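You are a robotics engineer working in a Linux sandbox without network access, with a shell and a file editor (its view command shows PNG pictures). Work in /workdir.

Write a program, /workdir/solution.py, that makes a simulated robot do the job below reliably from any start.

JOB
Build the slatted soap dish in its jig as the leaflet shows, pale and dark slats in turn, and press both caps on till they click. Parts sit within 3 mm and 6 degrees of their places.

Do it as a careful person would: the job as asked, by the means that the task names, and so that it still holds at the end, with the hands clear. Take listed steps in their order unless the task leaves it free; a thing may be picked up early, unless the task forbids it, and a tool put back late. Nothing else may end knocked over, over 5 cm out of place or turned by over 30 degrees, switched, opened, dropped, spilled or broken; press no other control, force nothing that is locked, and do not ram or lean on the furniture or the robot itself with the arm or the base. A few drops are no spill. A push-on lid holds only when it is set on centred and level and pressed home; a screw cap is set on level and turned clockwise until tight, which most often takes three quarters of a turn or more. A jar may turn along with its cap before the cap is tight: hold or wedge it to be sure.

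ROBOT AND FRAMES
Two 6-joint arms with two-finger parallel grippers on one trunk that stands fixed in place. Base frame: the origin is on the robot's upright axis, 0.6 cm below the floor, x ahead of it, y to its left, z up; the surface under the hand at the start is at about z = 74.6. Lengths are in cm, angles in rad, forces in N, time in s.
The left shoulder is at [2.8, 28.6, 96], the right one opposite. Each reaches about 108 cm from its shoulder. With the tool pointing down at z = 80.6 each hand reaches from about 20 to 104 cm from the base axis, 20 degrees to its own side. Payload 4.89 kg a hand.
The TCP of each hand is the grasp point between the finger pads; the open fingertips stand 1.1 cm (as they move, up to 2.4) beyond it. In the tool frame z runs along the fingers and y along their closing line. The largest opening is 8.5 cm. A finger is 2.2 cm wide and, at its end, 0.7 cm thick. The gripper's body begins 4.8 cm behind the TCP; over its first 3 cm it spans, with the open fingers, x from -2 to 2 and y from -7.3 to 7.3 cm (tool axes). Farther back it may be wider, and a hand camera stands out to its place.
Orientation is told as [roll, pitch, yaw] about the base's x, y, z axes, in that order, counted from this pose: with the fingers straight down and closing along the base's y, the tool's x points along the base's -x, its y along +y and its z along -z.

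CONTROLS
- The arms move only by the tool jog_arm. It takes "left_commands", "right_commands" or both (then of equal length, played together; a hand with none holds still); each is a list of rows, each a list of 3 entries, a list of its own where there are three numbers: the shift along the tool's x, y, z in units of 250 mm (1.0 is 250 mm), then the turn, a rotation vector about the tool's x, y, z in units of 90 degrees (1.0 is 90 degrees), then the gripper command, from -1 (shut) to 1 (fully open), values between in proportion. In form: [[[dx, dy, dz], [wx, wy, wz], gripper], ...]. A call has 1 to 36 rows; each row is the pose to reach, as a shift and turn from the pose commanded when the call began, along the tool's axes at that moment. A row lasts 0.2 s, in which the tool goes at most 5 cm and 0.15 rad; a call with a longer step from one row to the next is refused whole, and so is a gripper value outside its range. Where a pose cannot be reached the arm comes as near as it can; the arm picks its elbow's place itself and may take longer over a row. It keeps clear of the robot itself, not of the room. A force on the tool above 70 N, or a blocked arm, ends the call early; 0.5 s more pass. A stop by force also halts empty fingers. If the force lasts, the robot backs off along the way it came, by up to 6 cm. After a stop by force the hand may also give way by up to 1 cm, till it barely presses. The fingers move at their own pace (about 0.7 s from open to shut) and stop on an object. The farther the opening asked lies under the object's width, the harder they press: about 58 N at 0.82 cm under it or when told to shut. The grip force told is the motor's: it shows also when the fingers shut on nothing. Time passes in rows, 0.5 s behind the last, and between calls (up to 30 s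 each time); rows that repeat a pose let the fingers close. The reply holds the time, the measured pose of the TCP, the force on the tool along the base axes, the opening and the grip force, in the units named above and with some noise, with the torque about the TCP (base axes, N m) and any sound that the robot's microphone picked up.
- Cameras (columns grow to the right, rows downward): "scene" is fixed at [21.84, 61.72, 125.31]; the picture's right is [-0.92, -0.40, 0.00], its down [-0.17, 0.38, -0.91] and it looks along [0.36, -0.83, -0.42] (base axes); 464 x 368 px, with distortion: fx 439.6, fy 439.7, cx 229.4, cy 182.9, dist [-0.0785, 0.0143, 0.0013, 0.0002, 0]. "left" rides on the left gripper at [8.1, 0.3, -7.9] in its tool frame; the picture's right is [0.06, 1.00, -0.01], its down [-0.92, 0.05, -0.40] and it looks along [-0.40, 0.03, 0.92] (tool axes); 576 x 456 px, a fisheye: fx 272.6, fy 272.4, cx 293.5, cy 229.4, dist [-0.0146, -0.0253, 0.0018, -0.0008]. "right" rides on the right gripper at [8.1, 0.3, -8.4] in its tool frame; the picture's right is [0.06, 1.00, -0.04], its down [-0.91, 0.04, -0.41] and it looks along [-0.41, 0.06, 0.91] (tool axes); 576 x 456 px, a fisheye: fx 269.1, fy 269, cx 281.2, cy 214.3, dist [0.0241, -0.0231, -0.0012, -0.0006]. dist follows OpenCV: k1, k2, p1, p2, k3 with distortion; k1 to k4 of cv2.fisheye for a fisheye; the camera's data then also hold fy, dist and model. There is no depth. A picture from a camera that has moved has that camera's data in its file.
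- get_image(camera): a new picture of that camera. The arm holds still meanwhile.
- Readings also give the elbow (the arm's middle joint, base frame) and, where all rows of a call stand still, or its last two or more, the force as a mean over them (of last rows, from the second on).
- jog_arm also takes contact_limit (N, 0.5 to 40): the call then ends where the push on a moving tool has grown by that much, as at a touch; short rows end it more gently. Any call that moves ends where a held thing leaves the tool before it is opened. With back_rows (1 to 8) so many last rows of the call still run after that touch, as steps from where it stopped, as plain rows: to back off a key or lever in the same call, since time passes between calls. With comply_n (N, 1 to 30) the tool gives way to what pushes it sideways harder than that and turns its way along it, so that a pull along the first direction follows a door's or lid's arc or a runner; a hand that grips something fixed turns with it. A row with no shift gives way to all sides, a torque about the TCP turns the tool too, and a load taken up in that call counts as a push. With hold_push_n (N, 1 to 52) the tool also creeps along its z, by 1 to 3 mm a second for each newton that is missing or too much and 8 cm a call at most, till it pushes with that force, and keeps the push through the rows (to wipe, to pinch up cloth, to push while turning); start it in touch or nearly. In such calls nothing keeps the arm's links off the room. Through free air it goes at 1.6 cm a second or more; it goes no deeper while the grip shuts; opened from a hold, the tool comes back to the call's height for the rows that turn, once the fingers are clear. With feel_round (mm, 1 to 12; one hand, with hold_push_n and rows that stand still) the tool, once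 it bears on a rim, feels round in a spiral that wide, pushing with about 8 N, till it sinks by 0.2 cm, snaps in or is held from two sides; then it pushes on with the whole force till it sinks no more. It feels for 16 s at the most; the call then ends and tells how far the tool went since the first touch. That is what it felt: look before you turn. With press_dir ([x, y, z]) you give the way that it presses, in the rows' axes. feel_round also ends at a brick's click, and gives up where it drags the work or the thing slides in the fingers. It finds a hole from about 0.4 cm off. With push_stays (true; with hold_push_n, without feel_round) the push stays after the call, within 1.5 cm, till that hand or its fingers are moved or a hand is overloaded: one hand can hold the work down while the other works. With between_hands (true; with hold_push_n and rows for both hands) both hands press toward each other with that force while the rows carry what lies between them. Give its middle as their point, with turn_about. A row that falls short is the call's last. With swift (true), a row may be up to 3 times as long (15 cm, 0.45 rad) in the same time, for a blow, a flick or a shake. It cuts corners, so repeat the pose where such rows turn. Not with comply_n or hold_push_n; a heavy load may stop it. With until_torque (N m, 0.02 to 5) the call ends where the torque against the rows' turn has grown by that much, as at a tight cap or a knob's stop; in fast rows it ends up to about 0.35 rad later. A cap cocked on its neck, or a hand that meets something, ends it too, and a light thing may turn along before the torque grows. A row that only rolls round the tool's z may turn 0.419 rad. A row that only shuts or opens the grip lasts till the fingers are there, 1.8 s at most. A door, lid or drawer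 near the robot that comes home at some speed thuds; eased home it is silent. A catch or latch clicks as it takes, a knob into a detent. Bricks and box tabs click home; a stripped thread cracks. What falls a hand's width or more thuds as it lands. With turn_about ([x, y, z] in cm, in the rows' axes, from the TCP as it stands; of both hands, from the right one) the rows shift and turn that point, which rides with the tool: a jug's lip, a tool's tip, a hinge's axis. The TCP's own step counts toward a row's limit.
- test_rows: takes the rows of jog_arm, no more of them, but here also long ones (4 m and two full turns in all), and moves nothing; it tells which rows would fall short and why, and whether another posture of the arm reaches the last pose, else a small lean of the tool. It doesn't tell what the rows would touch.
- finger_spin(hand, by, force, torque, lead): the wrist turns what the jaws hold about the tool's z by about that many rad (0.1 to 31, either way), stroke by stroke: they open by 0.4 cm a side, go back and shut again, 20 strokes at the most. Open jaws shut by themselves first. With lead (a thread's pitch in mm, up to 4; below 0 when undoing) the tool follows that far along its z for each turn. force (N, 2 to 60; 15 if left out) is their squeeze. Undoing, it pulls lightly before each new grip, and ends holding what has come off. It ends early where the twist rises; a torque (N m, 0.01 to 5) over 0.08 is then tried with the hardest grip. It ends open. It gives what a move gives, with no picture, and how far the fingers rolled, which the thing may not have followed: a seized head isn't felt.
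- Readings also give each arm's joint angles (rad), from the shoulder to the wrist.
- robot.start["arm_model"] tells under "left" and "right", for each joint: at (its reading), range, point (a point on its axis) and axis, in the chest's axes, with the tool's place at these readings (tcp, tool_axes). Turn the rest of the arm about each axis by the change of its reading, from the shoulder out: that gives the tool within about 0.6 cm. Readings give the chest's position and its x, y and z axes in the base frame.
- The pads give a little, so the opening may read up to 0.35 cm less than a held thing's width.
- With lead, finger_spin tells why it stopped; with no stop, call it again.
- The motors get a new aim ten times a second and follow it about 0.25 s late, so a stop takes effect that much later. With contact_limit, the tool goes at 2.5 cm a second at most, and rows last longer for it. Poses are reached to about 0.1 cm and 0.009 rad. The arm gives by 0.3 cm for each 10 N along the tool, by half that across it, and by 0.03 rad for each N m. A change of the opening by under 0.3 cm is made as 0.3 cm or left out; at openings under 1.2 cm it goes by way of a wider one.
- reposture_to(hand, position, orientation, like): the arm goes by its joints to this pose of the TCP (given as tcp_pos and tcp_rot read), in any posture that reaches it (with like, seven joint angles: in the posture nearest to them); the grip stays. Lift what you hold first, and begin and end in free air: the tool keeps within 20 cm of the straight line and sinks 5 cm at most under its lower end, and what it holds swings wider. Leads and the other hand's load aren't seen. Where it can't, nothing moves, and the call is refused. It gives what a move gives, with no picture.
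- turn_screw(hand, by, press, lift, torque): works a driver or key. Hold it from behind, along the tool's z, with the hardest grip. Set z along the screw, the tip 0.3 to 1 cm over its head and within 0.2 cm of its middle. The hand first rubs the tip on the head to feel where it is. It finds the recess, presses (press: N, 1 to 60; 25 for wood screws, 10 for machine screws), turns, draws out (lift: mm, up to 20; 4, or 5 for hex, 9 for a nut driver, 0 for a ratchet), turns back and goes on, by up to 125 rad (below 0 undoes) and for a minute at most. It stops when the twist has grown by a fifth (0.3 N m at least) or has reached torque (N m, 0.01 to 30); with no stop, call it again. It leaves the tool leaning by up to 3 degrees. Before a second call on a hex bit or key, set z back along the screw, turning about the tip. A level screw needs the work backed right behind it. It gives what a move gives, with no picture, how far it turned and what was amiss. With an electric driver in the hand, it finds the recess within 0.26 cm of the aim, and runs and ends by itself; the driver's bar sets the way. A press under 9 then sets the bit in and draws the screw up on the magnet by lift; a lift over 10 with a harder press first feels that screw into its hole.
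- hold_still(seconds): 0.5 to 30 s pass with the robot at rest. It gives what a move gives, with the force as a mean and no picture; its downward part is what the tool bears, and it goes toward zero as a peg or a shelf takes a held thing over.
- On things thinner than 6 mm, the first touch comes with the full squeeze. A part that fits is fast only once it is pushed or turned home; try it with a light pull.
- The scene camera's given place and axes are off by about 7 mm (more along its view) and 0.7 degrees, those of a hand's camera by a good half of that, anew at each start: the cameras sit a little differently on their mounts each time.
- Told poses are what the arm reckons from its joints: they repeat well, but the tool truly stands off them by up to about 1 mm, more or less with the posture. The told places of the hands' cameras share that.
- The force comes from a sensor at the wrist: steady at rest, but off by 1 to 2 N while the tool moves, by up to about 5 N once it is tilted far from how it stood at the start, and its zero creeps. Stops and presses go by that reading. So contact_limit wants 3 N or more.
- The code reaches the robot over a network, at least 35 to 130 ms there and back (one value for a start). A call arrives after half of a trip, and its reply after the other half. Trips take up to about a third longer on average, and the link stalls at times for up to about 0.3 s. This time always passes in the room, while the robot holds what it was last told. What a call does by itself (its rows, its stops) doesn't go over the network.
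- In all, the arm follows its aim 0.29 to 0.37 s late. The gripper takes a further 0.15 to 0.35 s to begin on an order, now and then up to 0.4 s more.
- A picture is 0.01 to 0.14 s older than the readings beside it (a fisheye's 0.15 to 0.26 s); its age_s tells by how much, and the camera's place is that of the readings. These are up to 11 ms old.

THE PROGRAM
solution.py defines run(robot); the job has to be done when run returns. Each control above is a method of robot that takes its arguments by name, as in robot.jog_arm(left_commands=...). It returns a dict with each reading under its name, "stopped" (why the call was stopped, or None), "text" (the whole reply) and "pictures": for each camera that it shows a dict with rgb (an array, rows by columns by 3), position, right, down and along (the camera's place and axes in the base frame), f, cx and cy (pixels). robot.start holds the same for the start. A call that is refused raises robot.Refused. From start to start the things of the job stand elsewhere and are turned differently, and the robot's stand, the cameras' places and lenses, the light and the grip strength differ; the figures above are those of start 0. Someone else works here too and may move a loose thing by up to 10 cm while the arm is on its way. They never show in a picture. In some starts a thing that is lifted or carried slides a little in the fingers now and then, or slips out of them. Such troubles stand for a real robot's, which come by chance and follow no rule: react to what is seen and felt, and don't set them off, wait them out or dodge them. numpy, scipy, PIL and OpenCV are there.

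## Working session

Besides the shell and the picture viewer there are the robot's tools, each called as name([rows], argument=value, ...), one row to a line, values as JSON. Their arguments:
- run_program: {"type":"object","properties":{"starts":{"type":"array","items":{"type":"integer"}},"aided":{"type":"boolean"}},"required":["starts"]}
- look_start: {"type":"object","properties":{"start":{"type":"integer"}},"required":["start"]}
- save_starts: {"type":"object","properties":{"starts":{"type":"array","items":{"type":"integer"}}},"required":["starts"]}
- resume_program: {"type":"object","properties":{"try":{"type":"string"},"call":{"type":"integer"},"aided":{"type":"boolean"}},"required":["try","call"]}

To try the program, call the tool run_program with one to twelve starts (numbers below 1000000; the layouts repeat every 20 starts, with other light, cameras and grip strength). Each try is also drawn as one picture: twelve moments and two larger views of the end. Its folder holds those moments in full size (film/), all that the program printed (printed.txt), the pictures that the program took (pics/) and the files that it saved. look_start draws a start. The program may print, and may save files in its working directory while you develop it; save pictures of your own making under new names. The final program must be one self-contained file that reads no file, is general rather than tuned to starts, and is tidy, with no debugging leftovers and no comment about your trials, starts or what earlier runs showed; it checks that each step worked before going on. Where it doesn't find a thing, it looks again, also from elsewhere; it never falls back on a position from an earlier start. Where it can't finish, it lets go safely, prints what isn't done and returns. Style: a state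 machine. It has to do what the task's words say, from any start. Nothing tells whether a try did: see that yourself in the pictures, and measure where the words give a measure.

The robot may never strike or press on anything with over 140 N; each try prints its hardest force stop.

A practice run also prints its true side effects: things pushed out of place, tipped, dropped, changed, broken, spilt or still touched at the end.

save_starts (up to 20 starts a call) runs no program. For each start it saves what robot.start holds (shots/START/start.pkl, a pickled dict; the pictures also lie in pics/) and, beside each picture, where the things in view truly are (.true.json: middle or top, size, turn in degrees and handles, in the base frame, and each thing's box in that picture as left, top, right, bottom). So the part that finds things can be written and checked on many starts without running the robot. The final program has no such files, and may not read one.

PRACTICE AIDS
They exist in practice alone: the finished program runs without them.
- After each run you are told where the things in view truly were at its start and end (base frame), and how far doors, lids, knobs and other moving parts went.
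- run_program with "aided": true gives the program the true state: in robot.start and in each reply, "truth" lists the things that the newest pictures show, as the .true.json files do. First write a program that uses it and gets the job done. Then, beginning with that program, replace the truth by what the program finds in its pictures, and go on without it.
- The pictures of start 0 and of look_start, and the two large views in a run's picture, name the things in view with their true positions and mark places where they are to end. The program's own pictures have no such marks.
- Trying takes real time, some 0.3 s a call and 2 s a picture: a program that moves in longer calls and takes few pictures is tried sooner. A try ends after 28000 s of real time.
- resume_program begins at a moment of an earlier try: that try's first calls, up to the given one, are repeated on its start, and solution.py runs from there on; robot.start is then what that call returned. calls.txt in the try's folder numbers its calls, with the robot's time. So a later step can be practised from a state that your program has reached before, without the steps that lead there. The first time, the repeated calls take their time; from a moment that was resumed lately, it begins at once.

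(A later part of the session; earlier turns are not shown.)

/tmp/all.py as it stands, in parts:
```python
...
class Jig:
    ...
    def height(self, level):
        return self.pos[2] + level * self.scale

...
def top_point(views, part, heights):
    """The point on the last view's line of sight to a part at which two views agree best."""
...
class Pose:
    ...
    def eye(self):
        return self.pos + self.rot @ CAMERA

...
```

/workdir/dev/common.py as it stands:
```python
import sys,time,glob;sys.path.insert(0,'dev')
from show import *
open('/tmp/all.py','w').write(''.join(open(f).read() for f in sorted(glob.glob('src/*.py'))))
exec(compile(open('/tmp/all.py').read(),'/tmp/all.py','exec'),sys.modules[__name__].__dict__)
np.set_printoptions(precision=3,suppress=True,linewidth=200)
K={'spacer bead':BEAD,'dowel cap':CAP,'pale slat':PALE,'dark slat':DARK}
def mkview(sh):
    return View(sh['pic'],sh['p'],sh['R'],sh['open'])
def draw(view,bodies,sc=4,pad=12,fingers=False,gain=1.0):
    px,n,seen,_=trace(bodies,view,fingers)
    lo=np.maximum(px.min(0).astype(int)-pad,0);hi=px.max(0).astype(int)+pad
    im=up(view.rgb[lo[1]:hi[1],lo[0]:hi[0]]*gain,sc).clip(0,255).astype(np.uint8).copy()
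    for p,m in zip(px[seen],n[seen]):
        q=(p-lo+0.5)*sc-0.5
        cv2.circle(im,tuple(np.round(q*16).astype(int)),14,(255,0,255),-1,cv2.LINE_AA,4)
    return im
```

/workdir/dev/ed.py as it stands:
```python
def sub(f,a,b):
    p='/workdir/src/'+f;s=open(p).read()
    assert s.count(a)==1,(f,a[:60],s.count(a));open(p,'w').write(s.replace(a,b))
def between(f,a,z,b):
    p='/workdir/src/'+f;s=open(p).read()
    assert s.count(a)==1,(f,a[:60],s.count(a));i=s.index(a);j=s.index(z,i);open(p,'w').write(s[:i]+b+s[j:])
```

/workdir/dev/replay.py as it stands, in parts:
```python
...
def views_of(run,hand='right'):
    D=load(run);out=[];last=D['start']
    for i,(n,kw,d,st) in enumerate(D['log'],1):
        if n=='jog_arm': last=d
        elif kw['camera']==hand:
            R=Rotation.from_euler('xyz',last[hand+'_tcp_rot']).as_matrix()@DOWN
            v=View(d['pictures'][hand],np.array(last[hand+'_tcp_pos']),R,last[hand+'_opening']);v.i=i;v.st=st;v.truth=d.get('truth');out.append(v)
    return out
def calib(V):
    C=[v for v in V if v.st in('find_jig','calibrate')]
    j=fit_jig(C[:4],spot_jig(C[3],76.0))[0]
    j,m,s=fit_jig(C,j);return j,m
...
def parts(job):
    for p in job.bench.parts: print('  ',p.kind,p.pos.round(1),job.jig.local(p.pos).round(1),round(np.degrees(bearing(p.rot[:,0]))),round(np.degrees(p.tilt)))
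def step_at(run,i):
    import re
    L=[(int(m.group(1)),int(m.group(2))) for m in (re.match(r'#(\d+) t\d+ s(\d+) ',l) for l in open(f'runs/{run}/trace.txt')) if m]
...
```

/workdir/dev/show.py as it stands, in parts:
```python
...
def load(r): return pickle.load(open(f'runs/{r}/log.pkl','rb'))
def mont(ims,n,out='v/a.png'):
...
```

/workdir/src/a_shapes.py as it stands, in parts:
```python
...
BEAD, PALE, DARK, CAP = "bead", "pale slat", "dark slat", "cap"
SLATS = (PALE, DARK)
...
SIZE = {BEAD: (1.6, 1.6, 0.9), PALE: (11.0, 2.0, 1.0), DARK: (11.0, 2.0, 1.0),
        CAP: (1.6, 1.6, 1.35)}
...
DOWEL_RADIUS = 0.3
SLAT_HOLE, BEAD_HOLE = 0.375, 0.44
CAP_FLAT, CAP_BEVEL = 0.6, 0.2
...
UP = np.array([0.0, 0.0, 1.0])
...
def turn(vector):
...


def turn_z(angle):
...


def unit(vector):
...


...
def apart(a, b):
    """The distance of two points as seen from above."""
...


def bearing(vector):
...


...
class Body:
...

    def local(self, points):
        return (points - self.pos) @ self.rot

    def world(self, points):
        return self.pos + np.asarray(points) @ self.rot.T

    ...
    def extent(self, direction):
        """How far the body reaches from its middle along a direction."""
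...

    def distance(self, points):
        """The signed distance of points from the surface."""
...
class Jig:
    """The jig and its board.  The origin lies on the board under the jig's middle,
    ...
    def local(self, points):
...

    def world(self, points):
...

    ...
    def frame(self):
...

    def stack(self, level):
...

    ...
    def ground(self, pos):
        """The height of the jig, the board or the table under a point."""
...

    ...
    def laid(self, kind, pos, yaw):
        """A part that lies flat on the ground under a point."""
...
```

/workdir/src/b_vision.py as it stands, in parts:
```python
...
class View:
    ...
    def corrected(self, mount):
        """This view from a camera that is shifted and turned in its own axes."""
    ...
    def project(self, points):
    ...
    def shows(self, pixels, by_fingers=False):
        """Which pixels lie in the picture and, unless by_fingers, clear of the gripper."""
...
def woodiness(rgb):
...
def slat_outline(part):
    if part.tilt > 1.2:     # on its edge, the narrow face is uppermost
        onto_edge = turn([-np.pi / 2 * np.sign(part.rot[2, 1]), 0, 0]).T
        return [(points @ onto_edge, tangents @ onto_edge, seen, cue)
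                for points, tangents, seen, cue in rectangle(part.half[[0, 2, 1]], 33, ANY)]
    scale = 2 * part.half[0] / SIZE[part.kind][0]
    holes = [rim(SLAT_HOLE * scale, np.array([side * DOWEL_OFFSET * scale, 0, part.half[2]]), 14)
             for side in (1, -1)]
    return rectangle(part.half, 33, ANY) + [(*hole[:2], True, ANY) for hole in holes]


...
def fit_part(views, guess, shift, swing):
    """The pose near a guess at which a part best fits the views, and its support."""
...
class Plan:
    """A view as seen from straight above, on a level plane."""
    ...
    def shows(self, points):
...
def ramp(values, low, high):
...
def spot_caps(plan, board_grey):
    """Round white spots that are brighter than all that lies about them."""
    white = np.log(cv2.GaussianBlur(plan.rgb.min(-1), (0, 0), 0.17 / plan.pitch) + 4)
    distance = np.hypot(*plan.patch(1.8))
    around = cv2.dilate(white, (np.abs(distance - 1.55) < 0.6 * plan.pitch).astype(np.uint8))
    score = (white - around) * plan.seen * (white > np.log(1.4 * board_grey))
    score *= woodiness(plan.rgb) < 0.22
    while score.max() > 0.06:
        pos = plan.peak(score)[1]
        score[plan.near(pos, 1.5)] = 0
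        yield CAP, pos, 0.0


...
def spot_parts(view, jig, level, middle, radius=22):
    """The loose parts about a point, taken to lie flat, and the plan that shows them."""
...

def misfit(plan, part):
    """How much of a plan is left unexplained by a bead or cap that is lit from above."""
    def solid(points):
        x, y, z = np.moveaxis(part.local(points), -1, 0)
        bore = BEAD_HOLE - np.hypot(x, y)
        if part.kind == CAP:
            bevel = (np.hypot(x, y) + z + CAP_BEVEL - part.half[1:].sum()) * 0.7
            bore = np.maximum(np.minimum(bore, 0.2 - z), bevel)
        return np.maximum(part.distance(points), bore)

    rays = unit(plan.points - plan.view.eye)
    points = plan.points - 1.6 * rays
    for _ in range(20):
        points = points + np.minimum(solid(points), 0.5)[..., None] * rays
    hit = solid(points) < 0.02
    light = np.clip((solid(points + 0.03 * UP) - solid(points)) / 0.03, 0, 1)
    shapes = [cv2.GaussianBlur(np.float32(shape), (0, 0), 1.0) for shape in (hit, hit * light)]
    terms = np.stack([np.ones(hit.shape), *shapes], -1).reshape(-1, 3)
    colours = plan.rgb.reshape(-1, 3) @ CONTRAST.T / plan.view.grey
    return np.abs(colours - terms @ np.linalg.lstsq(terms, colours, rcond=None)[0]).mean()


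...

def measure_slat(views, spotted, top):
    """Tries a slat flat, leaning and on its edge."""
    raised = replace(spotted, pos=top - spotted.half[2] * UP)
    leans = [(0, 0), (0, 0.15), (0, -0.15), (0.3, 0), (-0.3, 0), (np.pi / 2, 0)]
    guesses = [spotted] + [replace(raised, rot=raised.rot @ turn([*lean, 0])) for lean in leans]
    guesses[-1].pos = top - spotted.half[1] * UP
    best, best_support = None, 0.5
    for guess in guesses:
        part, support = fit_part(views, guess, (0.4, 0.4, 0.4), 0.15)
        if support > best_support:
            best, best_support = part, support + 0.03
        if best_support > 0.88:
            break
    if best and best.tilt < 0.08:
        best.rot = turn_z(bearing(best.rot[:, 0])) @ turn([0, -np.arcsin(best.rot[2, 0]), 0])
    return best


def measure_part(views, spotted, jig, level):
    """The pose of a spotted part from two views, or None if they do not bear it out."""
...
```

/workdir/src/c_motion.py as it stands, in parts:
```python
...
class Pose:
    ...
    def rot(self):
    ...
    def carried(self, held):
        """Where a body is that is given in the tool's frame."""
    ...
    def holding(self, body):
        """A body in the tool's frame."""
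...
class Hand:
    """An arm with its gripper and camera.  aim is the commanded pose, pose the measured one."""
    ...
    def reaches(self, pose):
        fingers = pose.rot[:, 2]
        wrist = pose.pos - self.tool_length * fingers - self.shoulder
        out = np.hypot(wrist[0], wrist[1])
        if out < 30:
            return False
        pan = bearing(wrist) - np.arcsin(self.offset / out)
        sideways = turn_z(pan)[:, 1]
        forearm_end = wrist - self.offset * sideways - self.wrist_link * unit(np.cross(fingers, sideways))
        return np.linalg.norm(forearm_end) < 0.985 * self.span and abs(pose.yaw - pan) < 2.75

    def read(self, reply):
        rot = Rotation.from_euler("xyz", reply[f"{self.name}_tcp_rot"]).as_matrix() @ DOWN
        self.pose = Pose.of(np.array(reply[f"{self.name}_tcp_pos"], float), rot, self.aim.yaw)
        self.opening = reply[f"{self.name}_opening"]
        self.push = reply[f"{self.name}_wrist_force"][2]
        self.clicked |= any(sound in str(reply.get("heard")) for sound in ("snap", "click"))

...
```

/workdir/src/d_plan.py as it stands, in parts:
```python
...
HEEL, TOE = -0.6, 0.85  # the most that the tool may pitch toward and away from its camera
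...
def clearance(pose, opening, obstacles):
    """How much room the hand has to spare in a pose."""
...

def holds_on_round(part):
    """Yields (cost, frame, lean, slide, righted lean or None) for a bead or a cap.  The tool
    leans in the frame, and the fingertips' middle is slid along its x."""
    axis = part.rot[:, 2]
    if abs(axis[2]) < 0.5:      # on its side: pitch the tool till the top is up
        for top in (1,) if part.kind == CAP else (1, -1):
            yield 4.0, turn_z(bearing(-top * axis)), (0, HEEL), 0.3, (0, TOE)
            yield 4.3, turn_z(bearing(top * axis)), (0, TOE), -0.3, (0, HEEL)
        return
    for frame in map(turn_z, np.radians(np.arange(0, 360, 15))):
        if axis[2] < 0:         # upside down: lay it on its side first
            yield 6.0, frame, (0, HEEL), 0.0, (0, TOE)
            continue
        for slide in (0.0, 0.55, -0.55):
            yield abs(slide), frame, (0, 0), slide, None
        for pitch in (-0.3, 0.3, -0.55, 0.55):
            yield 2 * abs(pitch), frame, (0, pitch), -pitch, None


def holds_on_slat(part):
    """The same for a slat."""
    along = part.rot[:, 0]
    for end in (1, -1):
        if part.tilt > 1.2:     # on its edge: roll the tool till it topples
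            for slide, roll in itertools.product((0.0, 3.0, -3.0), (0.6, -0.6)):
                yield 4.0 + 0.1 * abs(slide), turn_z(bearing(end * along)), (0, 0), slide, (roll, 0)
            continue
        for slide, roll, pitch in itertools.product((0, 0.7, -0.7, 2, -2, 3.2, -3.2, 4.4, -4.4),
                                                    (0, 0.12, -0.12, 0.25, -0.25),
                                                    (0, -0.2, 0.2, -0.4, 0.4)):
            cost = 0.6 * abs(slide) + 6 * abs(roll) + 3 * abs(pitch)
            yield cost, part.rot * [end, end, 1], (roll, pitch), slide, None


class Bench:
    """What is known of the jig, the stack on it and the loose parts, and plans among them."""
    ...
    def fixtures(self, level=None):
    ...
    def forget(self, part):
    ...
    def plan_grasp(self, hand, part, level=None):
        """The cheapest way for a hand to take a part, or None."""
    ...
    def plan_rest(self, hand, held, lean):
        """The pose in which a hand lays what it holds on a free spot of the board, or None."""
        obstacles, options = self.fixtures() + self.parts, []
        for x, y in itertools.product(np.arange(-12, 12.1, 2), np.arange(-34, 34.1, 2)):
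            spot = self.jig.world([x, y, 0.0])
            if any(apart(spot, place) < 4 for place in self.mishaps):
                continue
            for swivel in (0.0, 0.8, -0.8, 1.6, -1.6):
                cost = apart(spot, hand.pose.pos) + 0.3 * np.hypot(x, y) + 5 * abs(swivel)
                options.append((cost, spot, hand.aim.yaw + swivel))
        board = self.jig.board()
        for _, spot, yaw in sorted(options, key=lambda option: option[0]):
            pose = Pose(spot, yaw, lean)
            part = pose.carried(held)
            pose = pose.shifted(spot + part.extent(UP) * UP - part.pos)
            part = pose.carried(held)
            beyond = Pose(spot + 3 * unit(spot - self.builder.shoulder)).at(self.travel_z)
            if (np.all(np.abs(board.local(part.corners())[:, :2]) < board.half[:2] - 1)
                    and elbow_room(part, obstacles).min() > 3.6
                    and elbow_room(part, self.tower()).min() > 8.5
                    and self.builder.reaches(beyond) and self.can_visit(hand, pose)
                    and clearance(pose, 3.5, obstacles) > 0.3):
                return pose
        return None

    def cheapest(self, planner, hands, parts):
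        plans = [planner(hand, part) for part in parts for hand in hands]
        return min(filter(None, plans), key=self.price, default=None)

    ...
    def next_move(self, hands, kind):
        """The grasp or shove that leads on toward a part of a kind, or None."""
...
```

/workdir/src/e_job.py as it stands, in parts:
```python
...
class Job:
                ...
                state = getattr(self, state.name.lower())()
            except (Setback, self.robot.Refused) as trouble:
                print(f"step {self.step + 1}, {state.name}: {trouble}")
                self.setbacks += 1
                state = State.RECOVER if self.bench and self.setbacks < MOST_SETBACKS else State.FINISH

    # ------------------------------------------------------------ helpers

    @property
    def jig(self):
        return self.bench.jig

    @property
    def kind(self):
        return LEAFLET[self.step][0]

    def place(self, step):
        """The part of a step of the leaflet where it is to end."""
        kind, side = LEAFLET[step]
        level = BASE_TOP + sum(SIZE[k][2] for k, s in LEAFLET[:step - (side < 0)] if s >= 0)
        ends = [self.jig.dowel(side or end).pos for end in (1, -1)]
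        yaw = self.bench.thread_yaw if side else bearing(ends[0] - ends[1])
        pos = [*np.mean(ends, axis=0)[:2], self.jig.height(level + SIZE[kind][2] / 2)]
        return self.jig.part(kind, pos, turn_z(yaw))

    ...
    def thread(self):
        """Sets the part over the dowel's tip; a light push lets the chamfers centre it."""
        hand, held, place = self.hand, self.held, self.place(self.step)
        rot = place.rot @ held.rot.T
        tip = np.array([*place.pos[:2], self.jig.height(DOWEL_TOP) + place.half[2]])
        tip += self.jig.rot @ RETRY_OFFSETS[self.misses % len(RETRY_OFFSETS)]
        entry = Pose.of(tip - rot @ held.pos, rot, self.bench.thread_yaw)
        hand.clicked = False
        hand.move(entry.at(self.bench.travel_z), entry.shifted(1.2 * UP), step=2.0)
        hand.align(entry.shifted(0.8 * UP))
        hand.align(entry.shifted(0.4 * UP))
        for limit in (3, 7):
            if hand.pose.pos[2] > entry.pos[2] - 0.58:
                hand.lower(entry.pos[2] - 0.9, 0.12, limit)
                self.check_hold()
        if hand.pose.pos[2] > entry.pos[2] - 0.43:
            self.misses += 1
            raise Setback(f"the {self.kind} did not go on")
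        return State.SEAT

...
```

View /workdir/v/a.png

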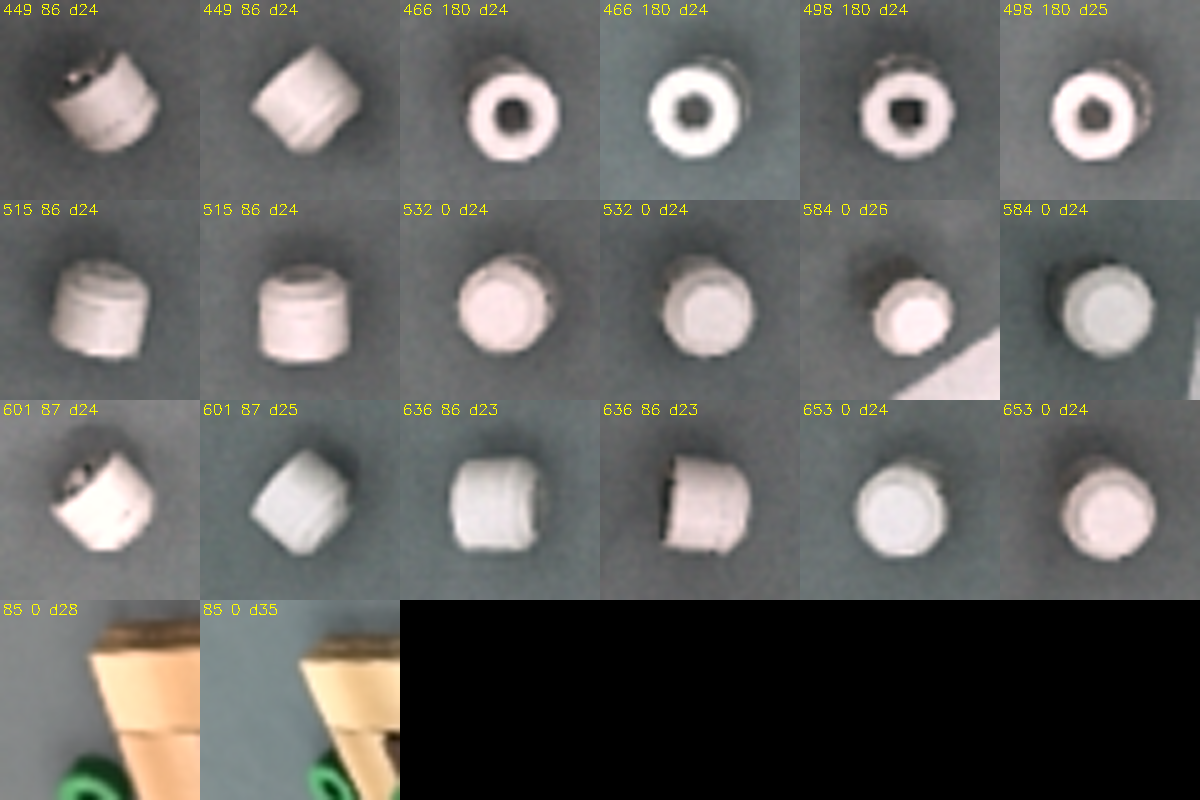

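```bash
cd /workdir; cat > /tmp/e3.py <<'EOF'
import sys;sys.path.insert(0,'/workdir/dev')
from ed import *
A,B,C,D,E='a_shapes.py b_vision.py c_motion.py d_plan.py e_job.py'.split()
sub(B,'''    score *= woodiness(plan.rgb) < 0.22
''','''    score *= plan.rgb[..., 0] < 1.25 * plan.rgb[..., 2]
''')
between(B,'def misfit(','def measure_slat','''def render(plan, part):
    """Which cells of a plan a bead or cap covers, and how brightly they are lit from above."""
    def solid(points):
        x, y, z = np.moveaxis(part.local(points), -1, 0)
        radius = np.hypot(x, y)
        outside = np.maximum(radius - part.half[0], np.abs(z) - part.half[2])
        if part.kind == BEAD:
            return np.maximum(outside, BEAD_HOLE - radius)
        bevel = (radius + z + CAP_BEVEL - part.half[1:].sum()) * 0.7
        return np.max([outside, bevel, np.minimum(CAP_HOLE - radius, 0.2 - z)], axis=0)

    rays = unit(plan.points - plan.view.eye)
    points = plan.points - 1.6 * rays
    for _ in range(20):
        points = points + np.minimum(solid(points), 0.5)[..., None] * rays
    gap = solid(points)
    covered = ramp(-gap, -0.04, 0.0)
    light = np.sqrt(np.clip((solid(points + 0.03 * UP) - gap) / 0.03, 0, 1))
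    return [cv2.GaussianBlur(np.float32(layer), (0, 0), 1.0) for layer in (covered, covered * light)]


def match(plan, part):
    """How much of a plan a bead or cap explains, and the shift at which it does so best."""
    slack = round(0.5 / plan.pitch)
    layers = np.dstack(render(plan, part))[slack:-slack, slack:-slack]
    terms = np.linalg.qr((layers - layers.mean((0, 1))).reshape(-1, 2))[0].T.reshape(2, *layers.shape[:2])
    red, green, blue = np.moveaxis(np.float32(plan.rgb / plan.view.grey), -1, 0)
    signal = green - red if part.kind == BEAD else blue
    explained = sum(cv2.resize(cv2.matchTemplate(signal, term, cv2.TM_CCORR), None, fx=5, fy=5,
                               interpolation=cv2.INTER_LANCZOS4) ** 2 for term in terms)
    cell = np.unravel_index(explained.argmax(), explained.shape)
    return explained[cell], np.append((np.array(cell) - 2) / 5 - slack, 0) * plan.pitch


def measure_round(views, spotted, top, jig):
    """Tries a bead or cap upright, on its side and upside down."""
    plans = [Plan(view, top, 1.8, 0.07) for view in views]

    def tried(heading, tilt):
        guess = replace(spotted, rot=turn_z(heading) @ turn([0.0, tilt, 0.0]))
        foot = top[2] - 2 * guess.extent(UP)
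        if abs(foot - jig.ground(top)) < 0.9:
            foot = jig.ground(top)
        guess.pos = np.array([top[0], top[1], foot + guess.extent(UP)])
        merits, shifts = zip(*(match(plan, guess) for plan in plans))
        guess.pos += np.mean(shifts, axis=0)
        return sum(merits), heading, guess

    def best(poses):
        return max(itertools.starmap(tried, poses), key=lambda trial: trial[0])

    ends = (0.0, np.pi) if spotted.kind == CAP else (0.0,)
    rough = best((heading, np.pi / 2) for heading in np.radians(np.arange(0, 180 * len(ends), 20)))[1]
    on_side = [(rough + end + fine, np.pi / 2) for end in ends for fine in (-0.12, 0.0, 0.12)]
    guess = best(on_side + [(0.0, end) for end in ends])[2]
    grounded = abs(guess.pos[2] - guess.extent(UP) - jig.ground(top)) < 0.01
    part, support = fit_part(views, guess, (0.08, 0.08, 0.03 if grounded else 0.3), 0.001)
    return replace(part, rot=guess.rot) if support > 0.3 else None


''')
sub(A,'SLAT_HOLE, BEAD_HOLE = 0.375, 0.44','SLAT_HOLE, BEAD_HOLE, CAP_HOLE = 0.375, 0.44, 0.32')
EOF
python /tmp/e3.py
cat > dev/mkset.py <<'EOF'
# collects all inspected parts of runs with their truth into dev/set_RUN.pkl
from replay import *
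import os
for run in sys.argv[1:]:
    V=views_of(run);j,m=calib(V);out=[]
    I=[v for v in V if v.st=='inspect']
    for a,b in zip(I[::2],I[1::2]):
        W=[a.corrected(m),b.corrected(m)];lv=1.6+1.9*((step_at(run,a.i)-1)//3)
        mid=(W[0].eye+W[1].eye)/2-5*W[1].tool[:,0]
        for t in b.truth:
            k=K.get(t['name']);c=np.array(t['centre'])
            if k and apart(c,mid)<8 and j.stack(12).distance(c)>0 and all(v.shows(v.project(c)) for v in W):
                out.append((a.i,W,t,lv))
    pickle.dump((j,out),open(f'/tmp/set_{run}.pkl','wb'))
EOF
cat > dev/t21.py <<'EOF'
from replay import *
import common
def test(run,show=False):
    j,S=pickle.load(open(f'/tmp/set_{run}.pkl','rb'));E=[];L=[];t0=time.time()
    for i,W,t,lv in S:
        k=K[t['name']];c=np.array(t['centre'])
        if k not in KINDS: continue
        f=[p for v in W for p in spot_parts(v,j,lv,c,9)[0] if p.is_round==(k in(BEAD,CAP)) and apart(p.pos,c)<1.5]
        if not f: L.append(f'{run} {i} {k} not spotted {j.local(c).round(1)} {t["tilt"]}');continue
        M=[];old=common.match
        def mm(plan,part):
            r=old(plan,part);M.append((r[0],round(np.degrees(part.tilt)),round(np.degrees(bearing(part.rot[:,2])))));return r
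        common.match=mm;p=measure_part(W,f[-1],j,lv);common.match=old
        if p is None: L.append(f'{run} {i} {k} not measured {j.local(c).round(1)} {t["tilt"]}');continue
        e=p.pos-c;tl=np.degrees(p.tilt);tt=t['tilt'] if k==CAP else min(t['tilt'],180-t['tilt']);E.append(e)
        if abs(tl-tt)>5 or tt>5 or np.abs(e).max()>.22 or p.kind!=k:
            Z=sorted([(a[0]+b[0],*a[1:]) for a,b in zip(M[::2],M[1::2])])[::-1]
            alt=[z for z in Z if z[1]!=Z[0][1] or z[1]==90 and abs(np.sin(np.radians(z[2]-Z[0][2])/(2 if k==CAP else 1)))>.4]
            L.append(f"{run} {i} {k}{'' if p.kind==k else '->'+p.kind} {j.local(c).round(1)} {e.round(2)} tilt {tl:.0f}/{t['tilt']} "+(f"hd {Z[0][2]} yaw {t['yaw']} alt {alt[0][0]/Z[0][0]:.3f} {alt[0][1:]}" if Z else ''))
    L.append(f'{run} n {len(E)} mean {np.mean(E,0).round(2)} sd {np.std(E,0).round(2)} {(time.time()-t0)/max(len(E),1):.2f}s')
    return L
KINDS=(BEAD,CAP) if sys.argv[1]=='r' else SLATS if sys.argv[1]=='s' else tuple(SIZE)
from multiprocessing import Pool
with Pool(2) as P:
    for L in P.map(test,sys.argv[2:]): print('\n'.join(L))
EOF
python dev/mkset.py 012_start103 012_start106 012_start116 012_start110; python dev/t21.py r 012_start103 012_start106 012_start116 012_start110
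```

```text
012_start103 450 cap [-6.9 -2.1  0.8] [-0.05  0.02 -0.  ] tilt 90/86 hd 73 yaw -17.0 alt 0.975 (90, -107)
012_start103 467 cap [-12.    2.1   0.7] [ 0.    0.02 -0.04] tilt 180/180 hd 0 yaw -2.0 alt 0.675 (0, 0)
012_start103 499 cap [10.   1.8  0.7] [ 0.    0.01 -0.05] tilt 180/180 hd 0 yaw 0.0 alt 0.666 (0, 0)
012_start103 516 cap [  9.8 -11.5   0.8] [ 0.03  0.11 -0.01] tilt 90/86 hd -87 yaw 2.0 alt 0.960 (90, 93)
012_start103 603 cap [-10.   30.    0.8] [ 0.02 -0.01 -0.01] tilt 90/87 hd 140 yaw 49.0 alt 0.977 (90, -40)
012_start103 637 cap [-10.    3.5   0.8] [ 0.05  0.03 -0.02] tilt 90/86 hd 180 yaw 91.0 alt 0.989 (90, 0)
012_start103 n 27 mean [-0.01  0.03 -0.05] sd [0.03 0.04 0.02] 0.84s
012_start106 40 bead [ 4.5 -3.4  0.5] [-0.    0.29 -0.38] tilt 90/0 hd 93 yaw -140.0 alt 0.978 (0, 0)
012_start106 n 20 mean [ 0.03  0.02 -0.07] sd [0.03 0.07 0.07] 0.80s
012_start116 64 bead [-17.1 -13.5  -0.1] [ 0.05 -0.06  0.03] tilt 90/90 hd 0 yaw -86.0 alt 0.883 (90, 40)
012_start116 169 bead [-0.7 32.2  0.5] [-0.07 -0.04  0.27] tilt 90/0 hd 40 yaw 88.0 alt 0.983 (0, 0)
012_start116 410 bead [-17.1 -13.5  -0.1] [ 0.03 -0.06  0.03] tilt 90/90 hd 7 yaw -86.0 alt 0.937 (90, 160)
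012_start116 n 18 mean [ 0.02  0.   -0.02] sd [0.03 0.04 0.08] 0.80s
012_start110 128 cap [-15.2  16.1   0.6] [ 0.16 -0.16  0.13] tilt 90/0 hd -27 yaw 81.0 alt 0.968 (0, 0)
012_start110 n 17 mean [ 0.02 -0.03  0.02] sd [0.04 0.04 0.03] 0.67s
```

```bash
cd /workdir; cat > dev/t22.py <<'EOF'
from replay import *
ims=[]
for a in sys.argv[1:]:
    run,i0,x,y=a.split(',')
    j,S=pickle.load(open(f'/tmp/set_{run}.pkl','rb'))
    for i,W,t,lv in S:
        c=np.array(t['centre'])
        if i!=int(i0) or apart(j.local(c),(float(x),float(y)))>1: continue
        f=[p for v in W for p in spot_parts(v,j,lv,c,9)[0] if apart(p.pos,c)<1.5]
        top=top_point(W,f[-1],j.height(np.arange(-.4,3,.15)));print(a,j.local(top),j.local(c))
        p=measure_part(W,f[-1],j,lv);u=replace(p,pos=c,rot=np.eye(3))
        for v in W:
            pl=Plan(v,top,1.8,.07);ims.append(up(pl.rgb,3))
            for q in(p,u): r=render(pl,q);ims.append(up(np.dstack([r[0]*80+r[1]*170]*3),3))
mont(ims,6)
EOF
python dev/t22.py 012_start106,40,4.5,-3.4 012_start116,169,-0.7,32.2 012_start110,128,-15.2,16.1 012_start103,637,-10,3.5 012_start116,64,-17.1,-13.5
```

```text
012_start106,40,4.5,-3.4 [ 4.565 -3.421  0.645] [ 4.463 -3.367  0.491]
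012_start116,169,-0.7,32.2 [-0.855 32.191  0.748] [-0.731 32.218  0.468]
012_start110,128,-15.2,16.1 [-14.757  16.004   1.337] [-15.238  16.14    0.62 ]
012_start103,637,-10,3.5 [-9.729  3.474  1.358] [-9.964  3.525  0.787]
012_start116,64,-17.1,-13.5 [-17.027 -13.587  -0.234] [-17.123 -13.509  -0.132]
```

View /workdir/v/a.png

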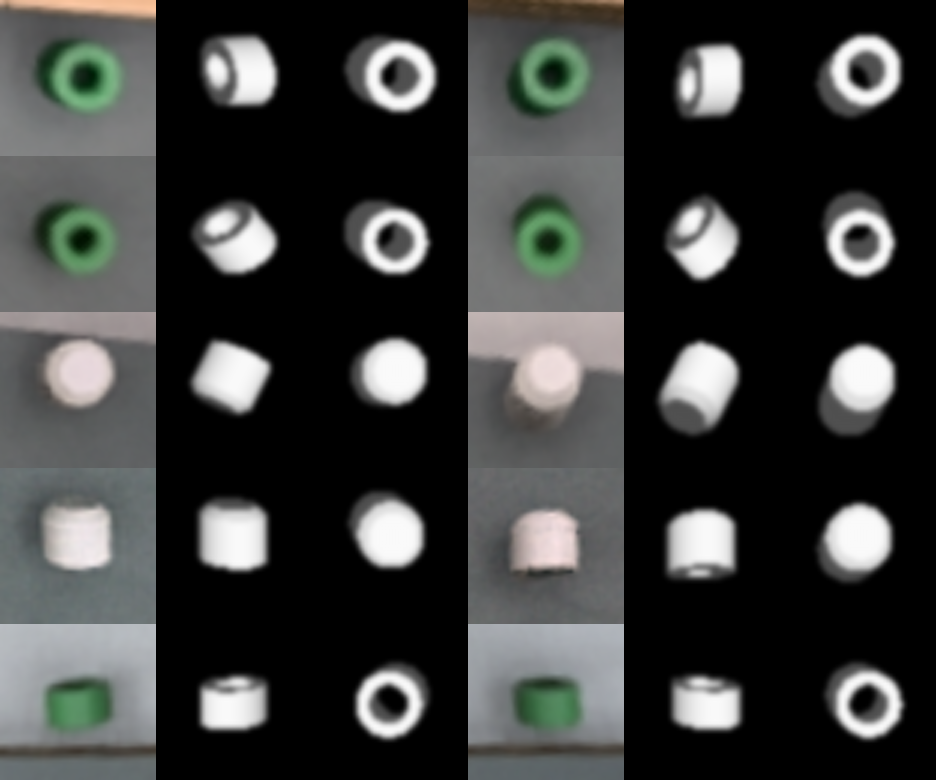

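```bash
cd /workdir; cat > /tmp/e4.py <<'EOF'
import sys;sys.path.insert(0,'/workdir/dev')
from ed import *
A,B,C,D,E='a_shapes.py b_vision.py c_motion.py d_plan.py e_job.py'.split()
between(B,'def render(','def measure_round','''def render(plan, part):
    """Which cells of a plan a bead or cap covers, and how brightly they are lit from above."""
    def solid(points):
        x, y, z = np.moveaxis(part.local(points), -1, 0)
        radius = np.hypot(x, y)
        outside = np.maximum(radius - part.half[0], np.abs(z) - part.half[2])
        if part.kind == BEAD:
            return np.maximum(outside, BORE - radius)
        bevel = (radius + z + CAP_BEVEL - part.half[1:].sum()) * 0.7
        return np.max([outside, bevel, np.minimum(BORE - radius, 0.2 - z)], axis=0)

    rays = unit(plan.points - plan.view.eye)
    points = plan.points - 1.6 * rays
    for _ in range(20):
        points = points + np.minimum(solid(points), 0.5)[..., None] * rays
    gap = solid(points)
    covered = ramp(-gap, -0.04, 0.0)
    light = np.sqrt(np.clip((solid(points + 0.03 * UP) - gap) / 0.03, 0, 1))
    light *= (solid(points + 0.5 * UP) > 0) & (solid(points + 0.9 * UP) > 0)
    return cv2.GaussianBlur(np.float32(np.dstack([covered, covered * light])), (0, 0), 1.0)


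def match(plan, part):
    """How much of a plan's detail a bead or cap explains, and the shift at which it does so best."""
    def detail(image):
        return np.float32(image - cv2.GaussianBlur(image, (0, 0), 0.2 / plan.pitch))

    slack = round(0.5 / plan.pitch)
    layers = detail(render(plan, part))[slack:-slack, slack:-slack]
    terms = np.linalg.qr(layers.reshape(-1, 2))[0].reshape(layers.shape)
    shares = [cv2.matchTemplate(colour, term, cv2.TM_CCORR)
              for colour in cv2.split(detail(plan.rgb / plan.view.grey)) for term in cv2.split(terms)]
    finer = cv2.resize(np.dstack(shares), None, fx=5, fy=5, interpolation=cv2.INTER_LANCZOS4)
    explained = np.sum(finer ** 2, axis=-1)
    cell = np.unravel_index(explained.argmax(), explained.shape)
    return explained[cell], np.append((np.array(cell) - 2) / 5 - slack, 0) * plan.pitch


''')
sub(A,'SLAT_HOLE, BEAD_HOLE, CAP_HOLE = 0.375, 0.44, 0.32','BORE = 0.34\nSLAT_HOLE, BEAD_HOLE = 0.375, 0.44     # with their chamfers')
EOF
python /tmp/e4.py;  python dev/t21.py r 012_start103 012_start106 012_start116 012_start110
```

```text
012_start103 450 cap [-6.9 -2.1  0.8] [-0.04  0.02 -0.  ] tilt 90/86 hd 73 yaw -17.0 alt 0.717 (90, -107)
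012_start103 467 cap [-12.    2.1   0.7] [ 0.    0.02 -0.04] tilt 180/180 hd 0 yaw -2.0 alt 0.863 (0, 0)
012_start103 499 cap [10.   1.8  0.7] [ 0.    0.01 -0.05] tilt 180/180 hd 0 yaw 0.0 alt 0.831 (0, 0)
012_start103 516 cap [  9.8 -11.5   0.8] [ 0.04  0.1  -0.02] tilt 90/86 hd -93 yaw 2.0 alt 0.857 (90, 87)
012_start103 603 cap [-10.   30.    0.8] [ 0.01 -0.01 -0.01] tilt 90/87 hd 140 yaw 49.0 alt 0.731 (90, -40)
012_start103 637 cap [-10.    3.5   0.8] [ 0.05  0.03 -0.02] tilt 90/86 hd 180 yaw 91.0 alt 0.839 (90, 0)
012_start103 n 27 mean [-0.01  0.03 -0.04] sd [0.03 0.04 0.02] 1.09s
012_start106 n 20 mean [ 0.03  0.   -0.05] sd [0.03 0.03 0.02] 0.79s
012_start116 64 bead [-17.1 -13.5  -0.1] [ 0.06 -0.06  0.02] tilt 90/90 hd 7 yaw -86.0 alt 0.484 (0, 0)
012_start116 410 bead [-17.1 -13.5  -0.1] [ 0.03 -0.06  0.03] tilt 90/90 hd 7 yaw -86.0 alt 0.507 (0, 0)
012_start116 n 18 mean [ 0.03  0.01 -0.04] sd [0.03 0.04 0.03] 0.87s
012_start110 n 17 mean [ 0.01 -0.03  0.01] sd [0.02 0.03 0.02] 1.09s
```

```bash
cd /workdir; cat > /tmp/e5.py <<'EOF'
import sys;sys.path.insert(0,'/workdir/dev')
from ed import *
A,B,C,D,E='a_shapes.py b_vision.py c_motion.py d_plan.py e_job.py'.split()
between(C,'''        forearm_end = ''','''
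    def read''','''        link = unit(np.cross(fingers, sideways))
        stretch = np.linalg.norm(wrist - self.offset * sideways - self.wrist_link * link) / self.span
        twist = bearing(-link @ pose.rot)
        return stretch < 0.988 and abs(twist) < 2.95 and abs(pose.yaw - pan) < 3.0
''')
sub(D,'''        for pitch in (-0.3, 0.3, -0.55, 0.55):
            yield 2 * abs(pitch), frame, (0, pitch), -pitch, None
''','''        for roll, pitch in ((0, 0.15), (0, 0.3), (0, 0.55), (0.15, 0)):
            for side, slide in itertools.product((1, -1), (0.0, 0.55, -0.55)):
                cost = 2 * pitch + 8 * roll + abs(slide + side * pitch)
                yield cost, frame, (side * roll, side * pitch), slide, None
''')
sub(E,'''        for limit in (3, 7):''','''        for limit in (3, 8, 16) if self.kind == CAP else (3, 7):''')
EOF
python /tmp/e5.py
cat > dev/t23.py <<'EOF'
# Monte-Carlo of single parts about the jig
from common import *
class R: pass
r=R();r.start=pickle.load(open('shots/0/start.pkl','rb'))
JIGS=[(82.3,-21.5),(83.3,-14.3),(73,-5.3),(77.6,-26.7),(67.9,-3.4),(65,-25),(72.9,-25.3),(79,-9)]
def one(n):
    g=np.random.default_rng(n)
    jig=Jig([*JIGS[n%8],75],g.uniform(-.1,.1),g.uniform(.93,1));H=(Hand(r,'right'),Hand(r,'left'));b=Bench(jig,H[0])
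    kind=[BEAD,BEAD,BEAD,CAP,PALE,PALE][g.integers(6)];b.level=9.2 if kind==CAP else 1.6+1.9*g.integers(4)
    side=g.random()<(.15 if kind==PALE else .35)
    while 1:
        rot=turn_z(g.uniform(0,6.3))@(turn([np.pi/2,0,0]) if side else np.eye(3))
        p=jig.part(kind,jig.world([g.uniform(-9,9),g.uniform(-14,14),0]),rot);p.pos[2]=jig.ground(p.pos)+p.extent(UP)
        pts=p.world(g.uniform(-1,1,(600,3))*p.half);pts=pts[p.distance(pts)<0]
        if min(o.distance(pts).min() for o in b.fixtures())>-0.01 and jig.frame().distance(pts).min()<3: break
    b.parts=[p];out=[];loc=jig.local(p.pos).round(1);t0=time.time()
    for _ in range(8):
        m=b.next_move(H,kind)
        if not m: out.append('NONE');break
        if isinstance(m,Shove): m.part.pos=m.part.pos+m.shift*0.8;m.part.pos[2]=jig.ground(m.part.pos)+m.part.extent(UP);out.append('shove');continue
        b.forget(m.part)
        if m.direct: out.append('ok');break
        h=m.hand;h.pose=h.aim=m.pose;held=m.pose.holding(m.part);q=b.plan_rest(h,held,m.release)
        if not q: out.append('NOREST');break
        out.append('move');b.parts.append(jig.laid(kind,q.carried(held).pos,q.yaw))
    return out,f"{n} {JIGS[n%8]} lv{b.level:.1f} {kind} side={side} {loc} yaw {np.degrees(bearing(rot[:,0])):.0f} {time.time()-t0:.1f}s"
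if __name__=='__main__':
    from multiprocessing import Pool
    import collections
    with Pool(2) as P: Z=P.map(one,range(int(sys.argv[1])))
    print(collections.Counter(' '.join(z[0]) for z in Z))
    for z in Z:
        if z[0][-1]!='ok': print(*z[0],z[1])
EOF
time python dev/t23.py 200
```

```text
Counter({'ok': 108, 'move ok': 62, 'shove move ok': 12, 'shove shove move ok': 4, 'shove shove shove move ok': 4, 'NONE': 3, 'shove NONE': 3, 'shove shove shove shove shove shove shove shove': 2, 'shove shove shove shove move ok': 1, 'shove shove shove shove shove shove move ok': 1})
NONE 5 (65, -25) lv5.4 bead side=True [-2.1 -2.6  2. ] yaw 19 5.2s
shove NONE 7 (79, -9) lv9.2 cap side=True [4.3 4.5 0.8] yaw -25 4.2s
shove NONE 32 (82.3, -21.5) lv3.5 bead side=True [-0.2 -6.2  2. ] yaw 70 3.4s
NONE 64 (82.3, -21.5) lv1.6 bead side=True [2.4 2.1 2. ] yaw -35 3.2s
NONE 72 (82.3, -21.5) lv1.6 bead side=True [-3.4  2.1  0.7] yaw -102 1.6s
shove shove shove shove shove shove shove shove 104 (82.3, -21.5) lv1.6 bead side=True [4.6 6.6 0.8] yaw 135 7.9s
shove NONE 118 (72.9, -25.3) lv3.5 bead side=True [-3.  -0.9  2. ] yaw -4 4.4s
shove shove shove shove shove shove shove shove 187 (77.6, -26.7) lv5.4 bead side=True [2.7 1.1 2. ] yaw 89 7.4s
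real	1m53.068s
user	2m57.096s
sys	0m0.130s
```

```bash
cd /workdir; cat > /tmp/e6.py <<'EOF'
import sys;sys.path.insert(0,'/workdir/dev')
from ed import *
A,B,C,D,E='a_shapes.py b_vision.py c_motion.py d_plan.py e_job.py'.split()
between(D,'def holds_on_round','def holds_on_slat','''def holds_on_round(part):
    """Yields (cost, frame, lean, slide, release) for a bead or a cap.  The tool leans in the
    frame and the fingertips' middle is slid along its x.  Release is the lean at which a
    tumbled part is set down again, and None for an upright one."""
    axis = part.rot[:, 2]
    if part.on_side:            # pitch the tool till the top is up
        headings = bearing(axis) + np.arange(4) * np.pi / 2
        for top in (1,) if part.kind == CAP else (1, -1):
            yield 4.0, turn_z(bearing(-top * axis)), (0, HEEL), 0.3, (0, TOE)
            yield 4.3, turn_z(bearing(top * axis)), (0, TOE), -0.3, (0, HEEL)
    else:
        headings = np.radians(np.arange(0, 360, 15))
    tumbled = axis[2] < 0.5
    for frame in map(turn_z, headings):
        if axis[2] < -0.5:      # upside down: lay it on its side first
            yield 4.0, frame, (0, HEEL), 0.0, (0, TOE)
        leans = [(0, pitch) for pitch in (0, 0.15, -0.15, 0.3, -0.3, 0.55, -0.55)] + [(0.15, 0), (-0.15, 0)]
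        for lean, slide in itertools.product(leans, (0.0, 0.55, -0.55)):
            cost = 8 * abs(lean[0]) + 2 * abs(lean[1]) + abs(slide + lean[1]) + 6 * tumbled
            yield cost, frame, lean, slide, lean if tumbled else None


''')
sub(D,'if part.tilt > 1.2:     # on its edge: roll','if part.on_side:        # roll')
sub(B,'if part.tilt > 1.2:     # on its edge, the narrow face is uppermost','if part.on_side:        # the narrow face is uppermost')
sub(A,'''    def local(self, points):
        return (points - self.pos) @ self.rot

    def world(self, points):
        return self.pos + np.asarray(points) @''','''    @property
    def on_side(self):
        return abs(self.rot[2, 2]) < 0.4

    def local(self, points):
        return (points - self.pos) @ self.rot

    def world(self, points):
        return self.pos + np.asarray(points) @''')
sub(D,'''                    and clearance(pose, 3.5, obstacles) > 0.3):''','''                    and clearance(pose, 3.5, obstacles) > 0.3
                    and (not (part.is_round and part.on_side) or self.can_right(part))):''')
sub(D,'''    def cheapest(''','''    def can_right(self, part):
        grasp = self.plan_grasp(self.builder, part)
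        return grasp is not None and abs(grasp.release[1] - grasp.pose.lean[1]) > 1

    def cheapest(''')
EOF
python /tmp/e6.py; sed -i "s/out.append('move');b.parts.append(jig.laid(kind,q.carried(held).pos,q.yaw))/c=q.carried(held);out.append('move');b.parts.append(c if c.on_side else jig.laid(kind,c.pos,q.yaw))/" dev/t23.py; python dev/t23.py 200
cat > dev/inject.py <<'EOF'

_G=np.random.default_rng()
def _HOOK(spy,n,kw):
    job=spy.job
    if n!='jog_arm' or not job.held or 'contact_limit' in kw: return
    key=[k for k in kw if k.endswith('_commands')][0];rows=kw[key]
    p={'aim':0.4,'thread':0.15}.get(spy.state,0)*(job.setbacks<2)*(1 if job.kind==BEAD else 1.7)
    if len(rows)>7 and _G.random()<p:
        k=int(_G.integers(3,len(rows)))
        spy.lines.append(f'      INJECT row {k}/{len(rows)}')
        rows=[[r[0],r[1],-0.1 if k<=i<k+5 else r[2]] for i,r in enumerate(rows+[rows[-1]]*12)]
        return {**kw,key:rows}
EOF
dev/build.sh tail inject
```

```text
Counter({'ok': 108, 'move ok': 59, 'move move ok': 31, 'shove NONE': 1, 'shove move ok': 1})
shove NONE 7 (79, -9) lv9.2 cap side=True [4.3 4.5 0.8] yaw -25 5.9s
1743 solution.py
```

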